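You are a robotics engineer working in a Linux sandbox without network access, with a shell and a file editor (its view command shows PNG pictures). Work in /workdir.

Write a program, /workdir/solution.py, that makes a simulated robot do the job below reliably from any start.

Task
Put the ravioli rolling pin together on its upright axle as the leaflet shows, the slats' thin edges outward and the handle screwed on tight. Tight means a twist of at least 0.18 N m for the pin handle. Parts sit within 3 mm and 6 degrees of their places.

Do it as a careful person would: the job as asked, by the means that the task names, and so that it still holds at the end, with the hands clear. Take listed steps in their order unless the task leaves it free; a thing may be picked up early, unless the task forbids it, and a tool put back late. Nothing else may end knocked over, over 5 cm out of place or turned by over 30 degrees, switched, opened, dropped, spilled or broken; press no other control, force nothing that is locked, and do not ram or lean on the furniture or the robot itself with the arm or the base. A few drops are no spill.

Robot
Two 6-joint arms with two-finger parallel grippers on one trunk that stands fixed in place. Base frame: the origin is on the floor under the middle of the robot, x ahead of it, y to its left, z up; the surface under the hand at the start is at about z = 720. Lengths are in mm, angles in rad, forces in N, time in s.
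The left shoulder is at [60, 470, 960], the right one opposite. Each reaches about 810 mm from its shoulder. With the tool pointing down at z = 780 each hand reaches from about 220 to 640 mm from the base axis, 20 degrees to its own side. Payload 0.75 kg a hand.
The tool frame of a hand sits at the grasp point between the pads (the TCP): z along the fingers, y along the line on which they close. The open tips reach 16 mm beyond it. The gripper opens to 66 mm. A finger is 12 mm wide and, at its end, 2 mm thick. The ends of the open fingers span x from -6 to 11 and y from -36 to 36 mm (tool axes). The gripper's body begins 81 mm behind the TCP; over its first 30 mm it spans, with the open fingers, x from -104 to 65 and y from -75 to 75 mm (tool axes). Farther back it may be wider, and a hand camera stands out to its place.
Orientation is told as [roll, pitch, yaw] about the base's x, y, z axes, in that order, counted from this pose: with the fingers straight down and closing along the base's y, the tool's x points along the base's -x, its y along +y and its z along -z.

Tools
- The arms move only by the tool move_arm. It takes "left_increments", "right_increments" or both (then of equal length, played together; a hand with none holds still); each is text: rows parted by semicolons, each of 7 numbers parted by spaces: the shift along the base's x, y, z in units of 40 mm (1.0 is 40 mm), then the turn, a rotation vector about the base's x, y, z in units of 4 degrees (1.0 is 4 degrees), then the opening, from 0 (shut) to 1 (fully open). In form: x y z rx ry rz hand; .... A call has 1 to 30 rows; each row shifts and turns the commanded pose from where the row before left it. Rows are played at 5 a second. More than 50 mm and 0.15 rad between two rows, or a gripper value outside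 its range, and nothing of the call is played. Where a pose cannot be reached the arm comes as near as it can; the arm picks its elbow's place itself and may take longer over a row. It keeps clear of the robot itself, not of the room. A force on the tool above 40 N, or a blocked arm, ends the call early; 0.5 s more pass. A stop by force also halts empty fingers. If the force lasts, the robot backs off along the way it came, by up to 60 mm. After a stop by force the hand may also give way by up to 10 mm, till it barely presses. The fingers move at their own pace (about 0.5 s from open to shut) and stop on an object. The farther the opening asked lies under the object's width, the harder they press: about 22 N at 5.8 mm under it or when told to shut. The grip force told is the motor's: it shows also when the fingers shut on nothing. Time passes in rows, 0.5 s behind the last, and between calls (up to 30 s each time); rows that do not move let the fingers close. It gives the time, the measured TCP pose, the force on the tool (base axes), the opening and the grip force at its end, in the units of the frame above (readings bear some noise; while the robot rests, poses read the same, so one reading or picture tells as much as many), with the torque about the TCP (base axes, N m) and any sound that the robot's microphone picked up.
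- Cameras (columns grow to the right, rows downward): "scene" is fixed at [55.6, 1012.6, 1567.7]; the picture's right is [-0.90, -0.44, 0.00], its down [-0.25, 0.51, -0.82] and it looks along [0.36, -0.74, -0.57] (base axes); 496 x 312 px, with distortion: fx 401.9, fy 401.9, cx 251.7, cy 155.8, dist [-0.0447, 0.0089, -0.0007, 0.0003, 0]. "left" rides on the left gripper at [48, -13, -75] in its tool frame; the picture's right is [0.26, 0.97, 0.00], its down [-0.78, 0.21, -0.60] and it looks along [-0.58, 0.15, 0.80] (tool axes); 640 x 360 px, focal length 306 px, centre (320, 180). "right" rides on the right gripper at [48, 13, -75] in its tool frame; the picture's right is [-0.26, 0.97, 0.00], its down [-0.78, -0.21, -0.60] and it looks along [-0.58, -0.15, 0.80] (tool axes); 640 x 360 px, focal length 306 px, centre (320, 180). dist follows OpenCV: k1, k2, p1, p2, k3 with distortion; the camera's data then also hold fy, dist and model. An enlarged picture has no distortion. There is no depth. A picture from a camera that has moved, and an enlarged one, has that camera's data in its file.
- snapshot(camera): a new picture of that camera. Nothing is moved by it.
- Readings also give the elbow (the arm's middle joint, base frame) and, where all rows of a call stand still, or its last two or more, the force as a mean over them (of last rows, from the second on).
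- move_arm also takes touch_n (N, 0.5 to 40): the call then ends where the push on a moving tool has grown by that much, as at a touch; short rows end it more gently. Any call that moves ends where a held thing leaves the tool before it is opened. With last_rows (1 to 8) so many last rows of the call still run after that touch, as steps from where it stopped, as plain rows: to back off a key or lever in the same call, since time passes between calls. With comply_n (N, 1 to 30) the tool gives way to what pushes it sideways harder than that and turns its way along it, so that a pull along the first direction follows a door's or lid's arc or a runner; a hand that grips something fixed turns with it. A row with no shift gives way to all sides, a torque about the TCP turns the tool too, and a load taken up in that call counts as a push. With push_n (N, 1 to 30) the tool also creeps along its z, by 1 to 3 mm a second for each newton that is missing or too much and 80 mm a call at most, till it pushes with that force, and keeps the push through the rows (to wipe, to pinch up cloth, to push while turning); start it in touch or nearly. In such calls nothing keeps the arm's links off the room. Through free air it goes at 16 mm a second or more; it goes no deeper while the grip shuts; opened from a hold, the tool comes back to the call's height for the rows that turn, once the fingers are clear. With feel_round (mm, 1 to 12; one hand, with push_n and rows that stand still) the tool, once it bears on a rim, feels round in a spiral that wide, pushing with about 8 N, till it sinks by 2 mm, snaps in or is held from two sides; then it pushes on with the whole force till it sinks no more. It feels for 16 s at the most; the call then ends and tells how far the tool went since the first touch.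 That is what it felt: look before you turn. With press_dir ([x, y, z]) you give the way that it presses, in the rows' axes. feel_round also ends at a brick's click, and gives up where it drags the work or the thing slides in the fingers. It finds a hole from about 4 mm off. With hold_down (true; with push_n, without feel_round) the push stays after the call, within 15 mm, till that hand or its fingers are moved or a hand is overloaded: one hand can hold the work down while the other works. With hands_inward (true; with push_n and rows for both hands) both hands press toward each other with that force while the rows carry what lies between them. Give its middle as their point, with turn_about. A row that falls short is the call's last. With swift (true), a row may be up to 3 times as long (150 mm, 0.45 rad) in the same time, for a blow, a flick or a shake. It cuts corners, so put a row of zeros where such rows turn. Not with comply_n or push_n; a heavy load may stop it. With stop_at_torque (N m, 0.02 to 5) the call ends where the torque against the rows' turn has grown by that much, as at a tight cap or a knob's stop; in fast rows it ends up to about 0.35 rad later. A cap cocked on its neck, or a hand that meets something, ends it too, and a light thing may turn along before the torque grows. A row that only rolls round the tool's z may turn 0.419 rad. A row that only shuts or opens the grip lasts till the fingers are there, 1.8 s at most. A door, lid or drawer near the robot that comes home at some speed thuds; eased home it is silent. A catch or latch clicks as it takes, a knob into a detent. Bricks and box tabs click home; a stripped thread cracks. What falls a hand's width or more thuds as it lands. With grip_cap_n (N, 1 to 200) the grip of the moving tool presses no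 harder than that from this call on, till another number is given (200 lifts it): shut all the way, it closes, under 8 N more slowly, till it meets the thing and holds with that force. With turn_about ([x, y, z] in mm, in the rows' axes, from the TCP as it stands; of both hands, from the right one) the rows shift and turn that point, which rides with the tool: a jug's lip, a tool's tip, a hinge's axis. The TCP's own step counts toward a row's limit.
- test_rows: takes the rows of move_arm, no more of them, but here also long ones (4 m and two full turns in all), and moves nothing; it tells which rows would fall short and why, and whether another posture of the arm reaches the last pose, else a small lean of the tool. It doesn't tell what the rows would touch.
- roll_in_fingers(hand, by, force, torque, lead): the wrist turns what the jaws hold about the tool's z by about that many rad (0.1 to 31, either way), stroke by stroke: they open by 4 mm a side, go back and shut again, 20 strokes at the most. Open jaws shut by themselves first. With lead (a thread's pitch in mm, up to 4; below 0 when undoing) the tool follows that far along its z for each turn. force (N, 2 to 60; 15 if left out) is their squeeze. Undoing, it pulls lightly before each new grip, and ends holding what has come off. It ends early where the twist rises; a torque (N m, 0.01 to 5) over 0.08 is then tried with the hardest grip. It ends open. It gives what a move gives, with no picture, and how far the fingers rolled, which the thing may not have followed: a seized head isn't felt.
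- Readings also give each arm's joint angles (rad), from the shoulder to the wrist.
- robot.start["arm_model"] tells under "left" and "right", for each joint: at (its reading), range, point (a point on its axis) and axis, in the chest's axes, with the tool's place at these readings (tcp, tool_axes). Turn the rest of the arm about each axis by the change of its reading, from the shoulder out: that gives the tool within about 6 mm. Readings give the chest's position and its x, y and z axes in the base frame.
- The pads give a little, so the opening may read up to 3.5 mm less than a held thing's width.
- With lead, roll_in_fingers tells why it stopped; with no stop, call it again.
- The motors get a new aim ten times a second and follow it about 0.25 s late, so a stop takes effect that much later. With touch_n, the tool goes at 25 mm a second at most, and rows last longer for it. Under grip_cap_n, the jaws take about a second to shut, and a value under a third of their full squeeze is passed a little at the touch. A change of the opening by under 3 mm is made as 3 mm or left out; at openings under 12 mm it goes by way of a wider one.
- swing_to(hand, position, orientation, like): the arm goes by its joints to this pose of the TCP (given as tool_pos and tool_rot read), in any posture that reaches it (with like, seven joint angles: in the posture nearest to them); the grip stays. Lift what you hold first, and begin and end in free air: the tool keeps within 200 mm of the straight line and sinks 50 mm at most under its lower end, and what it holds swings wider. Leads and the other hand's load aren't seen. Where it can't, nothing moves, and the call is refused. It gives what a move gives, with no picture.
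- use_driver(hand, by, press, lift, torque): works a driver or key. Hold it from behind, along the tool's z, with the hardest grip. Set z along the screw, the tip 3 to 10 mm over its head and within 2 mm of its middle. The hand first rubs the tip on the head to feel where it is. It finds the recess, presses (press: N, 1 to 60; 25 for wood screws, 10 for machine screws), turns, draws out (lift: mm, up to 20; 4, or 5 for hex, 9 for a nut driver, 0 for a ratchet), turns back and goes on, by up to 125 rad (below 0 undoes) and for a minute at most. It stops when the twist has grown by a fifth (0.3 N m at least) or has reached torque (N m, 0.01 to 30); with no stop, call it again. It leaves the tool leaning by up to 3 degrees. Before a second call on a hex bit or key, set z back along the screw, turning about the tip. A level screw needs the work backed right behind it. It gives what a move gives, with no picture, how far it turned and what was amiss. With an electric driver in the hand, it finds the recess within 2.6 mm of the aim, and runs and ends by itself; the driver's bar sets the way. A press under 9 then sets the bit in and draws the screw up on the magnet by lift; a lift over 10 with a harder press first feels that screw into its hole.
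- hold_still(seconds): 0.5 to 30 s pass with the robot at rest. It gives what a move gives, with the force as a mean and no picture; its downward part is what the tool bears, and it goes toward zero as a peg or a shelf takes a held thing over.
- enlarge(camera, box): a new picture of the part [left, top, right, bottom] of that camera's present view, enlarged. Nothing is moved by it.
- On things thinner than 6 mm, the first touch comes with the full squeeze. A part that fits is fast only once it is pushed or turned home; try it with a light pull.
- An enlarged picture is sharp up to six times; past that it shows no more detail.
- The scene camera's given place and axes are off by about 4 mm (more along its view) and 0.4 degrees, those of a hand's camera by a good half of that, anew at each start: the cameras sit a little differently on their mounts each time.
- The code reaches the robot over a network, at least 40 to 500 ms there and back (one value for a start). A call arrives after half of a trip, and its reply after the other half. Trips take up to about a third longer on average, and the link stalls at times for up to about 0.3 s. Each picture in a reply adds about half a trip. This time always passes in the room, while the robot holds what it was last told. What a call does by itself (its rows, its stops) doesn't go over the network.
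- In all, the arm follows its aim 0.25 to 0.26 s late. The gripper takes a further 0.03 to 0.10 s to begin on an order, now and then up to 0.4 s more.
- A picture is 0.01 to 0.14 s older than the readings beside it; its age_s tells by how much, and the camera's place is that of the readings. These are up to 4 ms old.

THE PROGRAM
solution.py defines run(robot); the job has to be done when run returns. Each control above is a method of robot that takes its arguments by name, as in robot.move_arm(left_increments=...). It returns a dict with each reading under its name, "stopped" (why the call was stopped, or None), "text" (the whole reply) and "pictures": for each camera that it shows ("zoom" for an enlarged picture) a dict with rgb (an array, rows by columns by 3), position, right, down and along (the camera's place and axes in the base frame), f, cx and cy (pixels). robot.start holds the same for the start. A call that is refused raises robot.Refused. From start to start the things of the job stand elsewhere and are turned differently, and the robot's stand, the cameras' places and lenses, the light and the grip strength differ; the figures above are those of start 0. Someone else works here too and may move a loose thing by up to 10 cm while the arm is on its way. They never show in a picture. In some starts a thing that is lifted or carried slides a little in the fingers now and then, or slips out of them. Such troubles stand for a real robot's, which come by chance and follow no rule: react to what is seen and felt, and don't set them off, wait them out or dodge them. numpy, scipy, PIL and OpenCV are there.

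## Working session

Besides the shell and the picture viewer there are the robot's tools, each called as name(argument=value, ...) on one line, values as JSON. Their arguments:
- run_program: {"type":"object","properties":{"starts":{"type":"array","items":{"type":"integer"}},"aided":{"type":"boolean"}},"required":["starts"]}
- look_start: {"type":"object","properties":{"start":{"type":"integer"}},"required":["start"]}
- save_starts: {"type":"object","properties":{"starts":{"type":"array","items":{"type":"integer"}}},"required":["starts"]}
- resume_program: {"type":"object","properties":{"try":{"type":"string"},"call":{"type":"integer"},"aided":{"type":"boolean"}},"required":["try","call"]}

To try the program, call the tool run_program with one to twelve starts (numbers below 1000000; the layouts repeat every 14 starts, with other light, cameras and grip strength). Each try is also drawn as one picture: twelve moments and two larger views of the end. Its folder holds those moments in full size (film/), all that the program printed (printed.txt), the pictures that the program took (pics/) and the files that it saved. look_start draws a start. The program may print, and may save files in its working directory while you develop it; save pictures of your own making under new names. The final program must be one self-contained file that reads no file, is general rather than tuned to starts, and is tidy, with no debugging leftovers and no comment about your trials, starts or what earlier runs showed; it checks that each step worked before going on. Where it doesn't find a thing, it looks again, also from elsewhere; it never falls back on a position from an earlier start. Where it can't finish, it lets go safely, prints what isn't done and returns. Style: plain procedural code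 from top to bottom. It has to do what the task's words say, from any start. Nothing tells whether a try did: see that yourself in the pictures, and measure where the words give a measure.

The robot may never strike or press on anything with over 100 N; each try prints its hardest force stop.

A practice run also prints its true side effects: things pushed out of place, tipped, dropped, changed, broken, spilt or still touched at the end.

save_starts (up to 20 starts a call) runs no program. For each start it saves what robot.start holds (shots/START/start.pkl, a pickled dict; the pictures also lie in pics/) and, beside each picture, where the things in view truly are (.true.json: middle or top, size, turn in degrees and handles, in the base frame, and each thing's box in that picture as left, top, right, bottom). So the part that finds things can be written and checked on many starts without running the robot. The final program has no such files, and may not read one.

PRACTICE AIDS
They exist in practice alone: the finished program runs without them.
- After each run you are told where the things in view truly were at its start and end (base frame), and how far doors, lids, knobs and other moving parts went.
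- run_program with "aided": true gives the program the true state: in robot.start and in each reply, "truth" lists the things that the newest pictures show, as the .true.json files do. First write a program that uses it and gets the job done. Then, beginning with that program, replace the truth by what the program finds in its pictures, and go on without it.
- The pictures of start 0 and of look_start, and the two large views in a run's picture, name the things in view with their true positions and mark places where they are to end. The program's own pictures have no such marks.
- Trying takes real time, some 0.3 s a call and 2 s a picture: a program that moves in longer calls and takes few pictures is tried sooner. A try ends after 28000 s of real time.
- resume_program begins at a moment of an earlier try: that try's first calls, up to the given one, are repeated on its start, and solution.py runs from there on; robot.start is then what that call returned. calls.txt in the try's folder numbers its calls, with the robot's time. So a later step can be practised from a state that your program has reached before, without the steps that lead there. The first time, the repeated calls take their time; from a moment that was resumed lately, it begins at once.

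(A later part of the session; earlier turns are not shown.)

View /workdir/pics/events032.png

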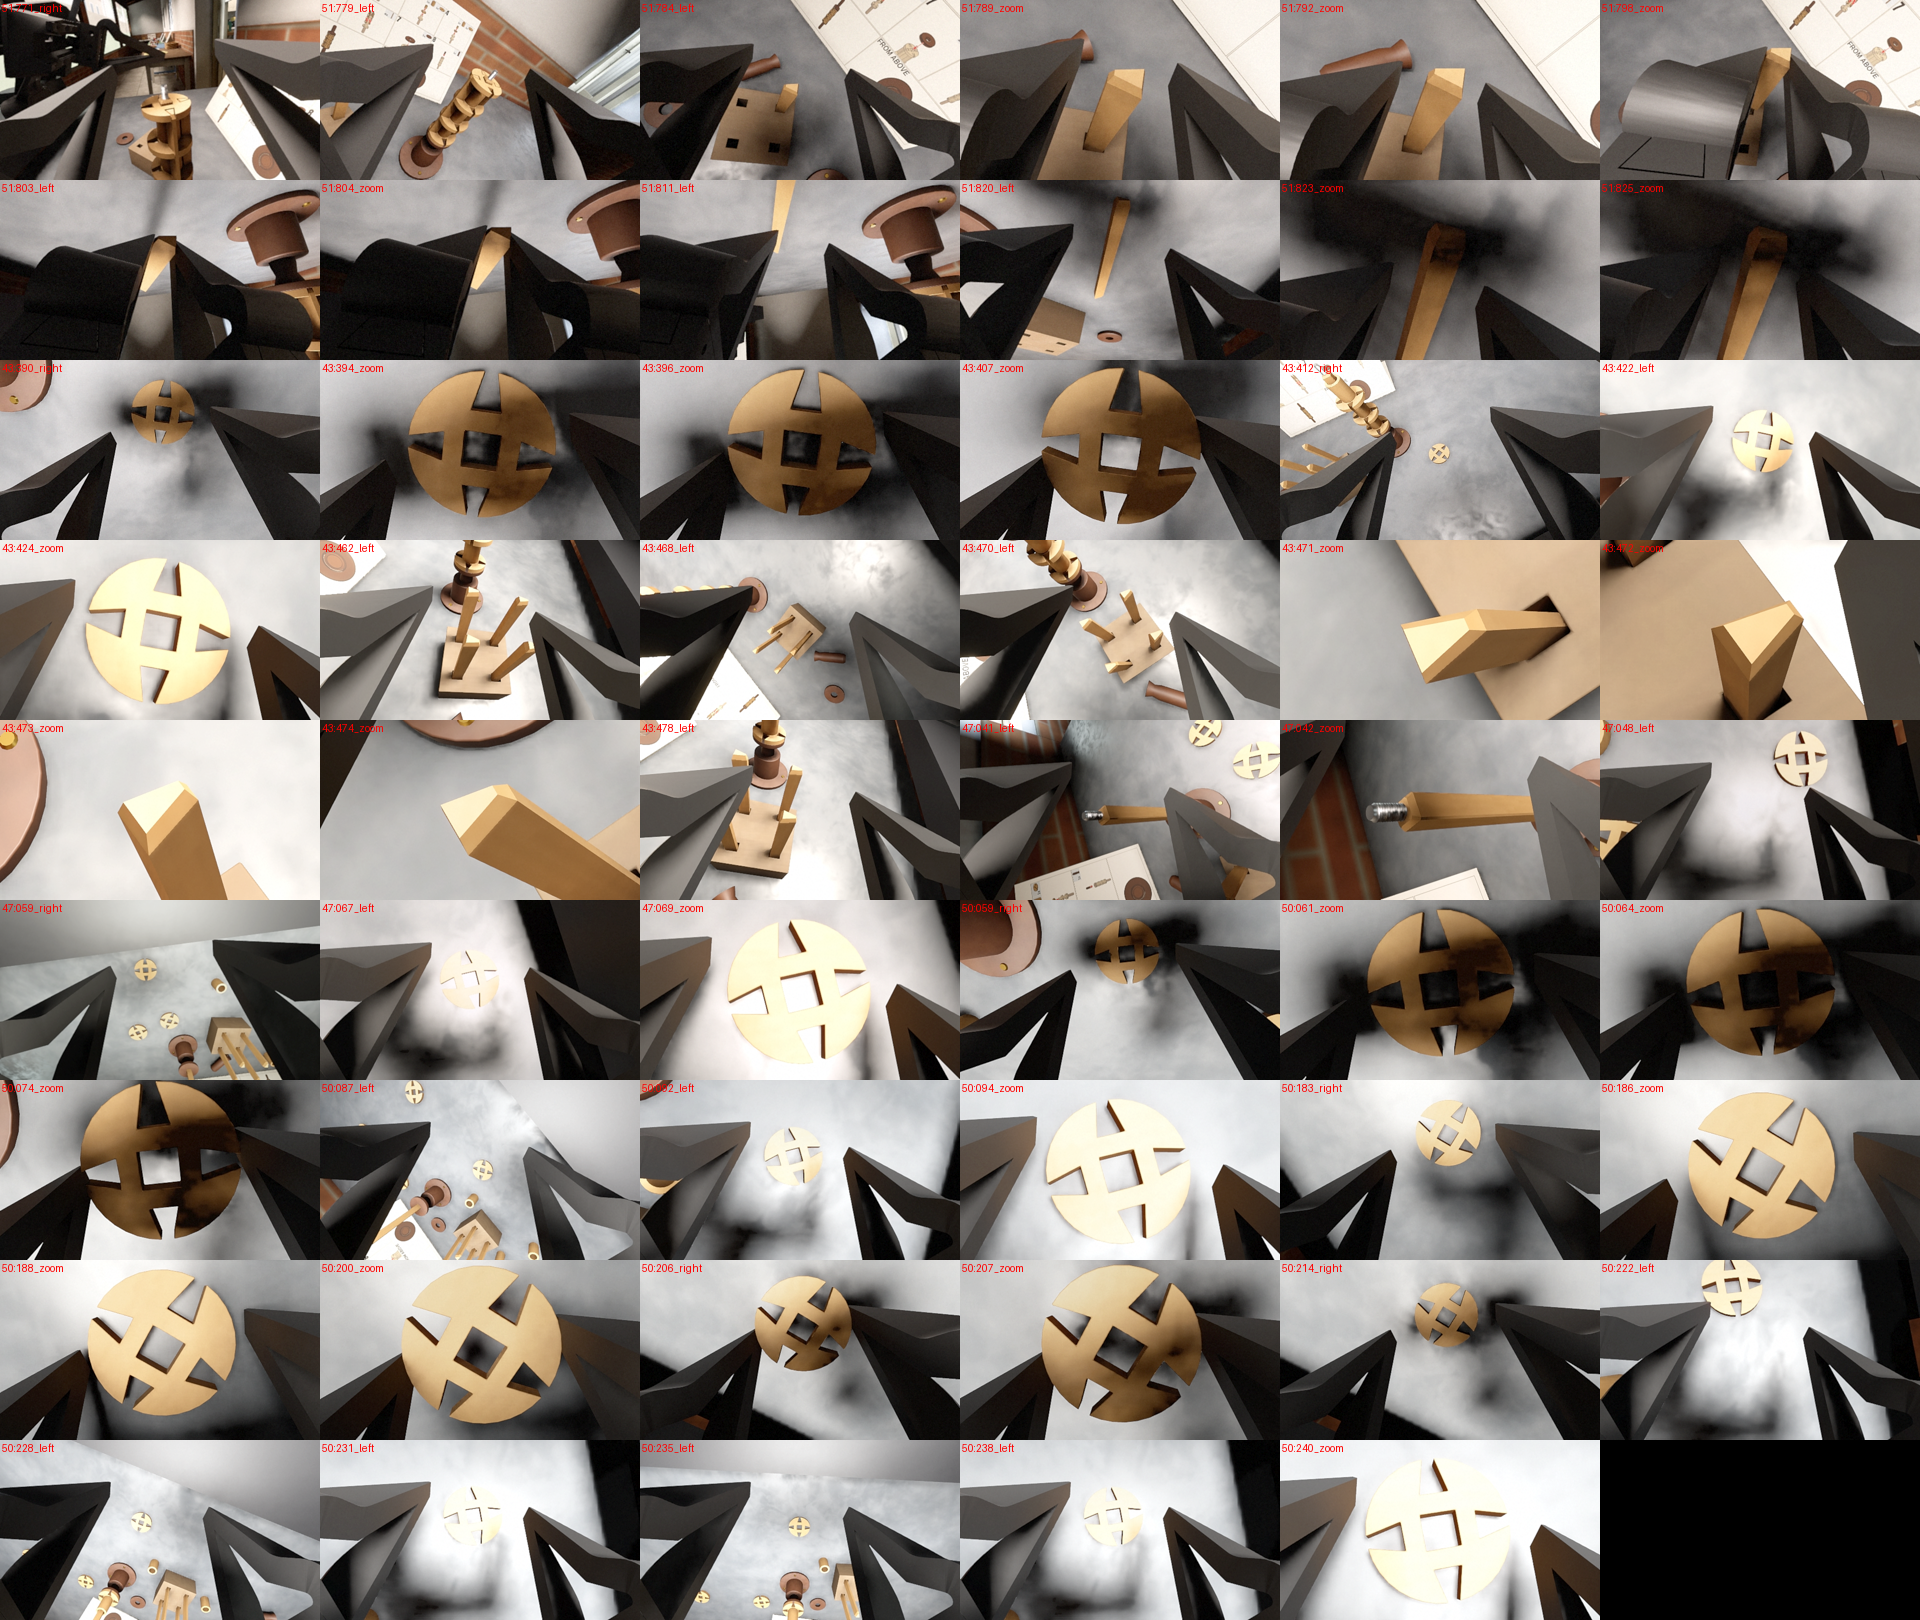

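```bash
cd /workdir; python3 - <<'E'
import glob, os
num=lambda p:int(os.path.basename(p).split('_')[0])
for s in range(40,52):
    ps=[z for z in sorted(glob.glob(f'runs/032_start{s}/pics/*.png'),key=num) if num(z)>400]
    seq=''.join(z[:-4].split('_')[-1][0].upper() if not z.endswith('zoom.png') else 'z' for z in ps)
    print(s,seq)
E
cmp solution.py runs/032_start49/solution.py && echo "solution.py is the tested file"; python3 -m py_compile solution.py && echo compiles; grep -nE "open\(|pickle|truth|say\(|mark\(|\.save\(|imwrite" solution.py | head
```

```text
40 RzzzRzRLzzzzzzLLzzzRzzRLLzLzzzRzzzzRLLzLzzzRzzRLLzLzzzRzzRLLzLzLzzzzzLLzzzzzzRRRRLLRz
41 zzzRzzRLLzLzzzRzzRLLzLzLzzzRzzRLLzLzzzRzzRLLzLzzzzzzLLzzzzzzRRRRLLRz
42 zzLLzzzzLzzzRzzzRLLzLzzzRzzRLLzLzzzRzzzzzRLLzLzzzRzzzzzzzzzzzzzRLLzLzzzzzzLLzzzzzzRRRRLLRz
43 zRLzzzzzLLLLzzzzLzzzRzzRLLzLzLzzzRzzRLLzLzzzRzzzzzzRLLzLzzzRzzzRLLzLzLzzzzzzLLzzzzzzzzzRRRRLLRz
44 zRzzzzRLzzzRzzRLLzLzzzRzzRLLzLzzzRzzRLLzLLzLzzzzzzLLzzzzzzRRRRLLRz
45 zzzLLzzzzLzzLLzzzRzzRLLzLzzzRzzRLLLzLzzzRzzzzzRLLzLzzzRzzRLLzLzzzzzzLLzzzzzzRRRRLLRz
46 zzzzLLzzzzLzLzzzRzzRLLzLzzzRzzRLLzLzzzRzzzzzzzzRLLzLzzzRzzRLLzLzzzzzzLLzzzzzzRRRRLLRz
47 zzzLLzzzzLzzLLzzzRzzRLLzLzzzRzzzzzzRLLzLzzzRzzzzzzRLLzLzzzRzzzzzRLLzLzzzzzLLzzzLzLLzzzzzzRRRRLLRz
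48 zzzzLLzzzzLzzLLzzzRzzRLLzLzzzRzzzzzzzRLLzLzzzRzzzzzRLLzLzzzRzzzzzRLLzLzzzzzzLLzzzzzzRRRRLLRz
49 zzLLzzzzLzzLLzzzRzzzzzzzRLLzLzzzRzzRLLzLzzzRzzRLLzLzzzRzzRLLzLzzzzzLLzzzzzzRRRRLLRz
50 zzzzLRzzzRzRLzzzzzLLzzzzLzzLLzzzRzzRLLzLzzzRzzRLLzLzzzRzzRLLzLzzzRzzRLLzLzzzzzLLzzzzzzzRRRRLLRz
51 zzLLzzzzLzzLLzzzRzzzzzRLLzLzLzzLLzzzRzzRLLzLzzLLzzzRzzzRLLzzzLzLLzzzRzzzzzzLLLzLLzLzzzzzzLLzzzzzzRRRRLLRz
solution.py is the tested file
compiles
```

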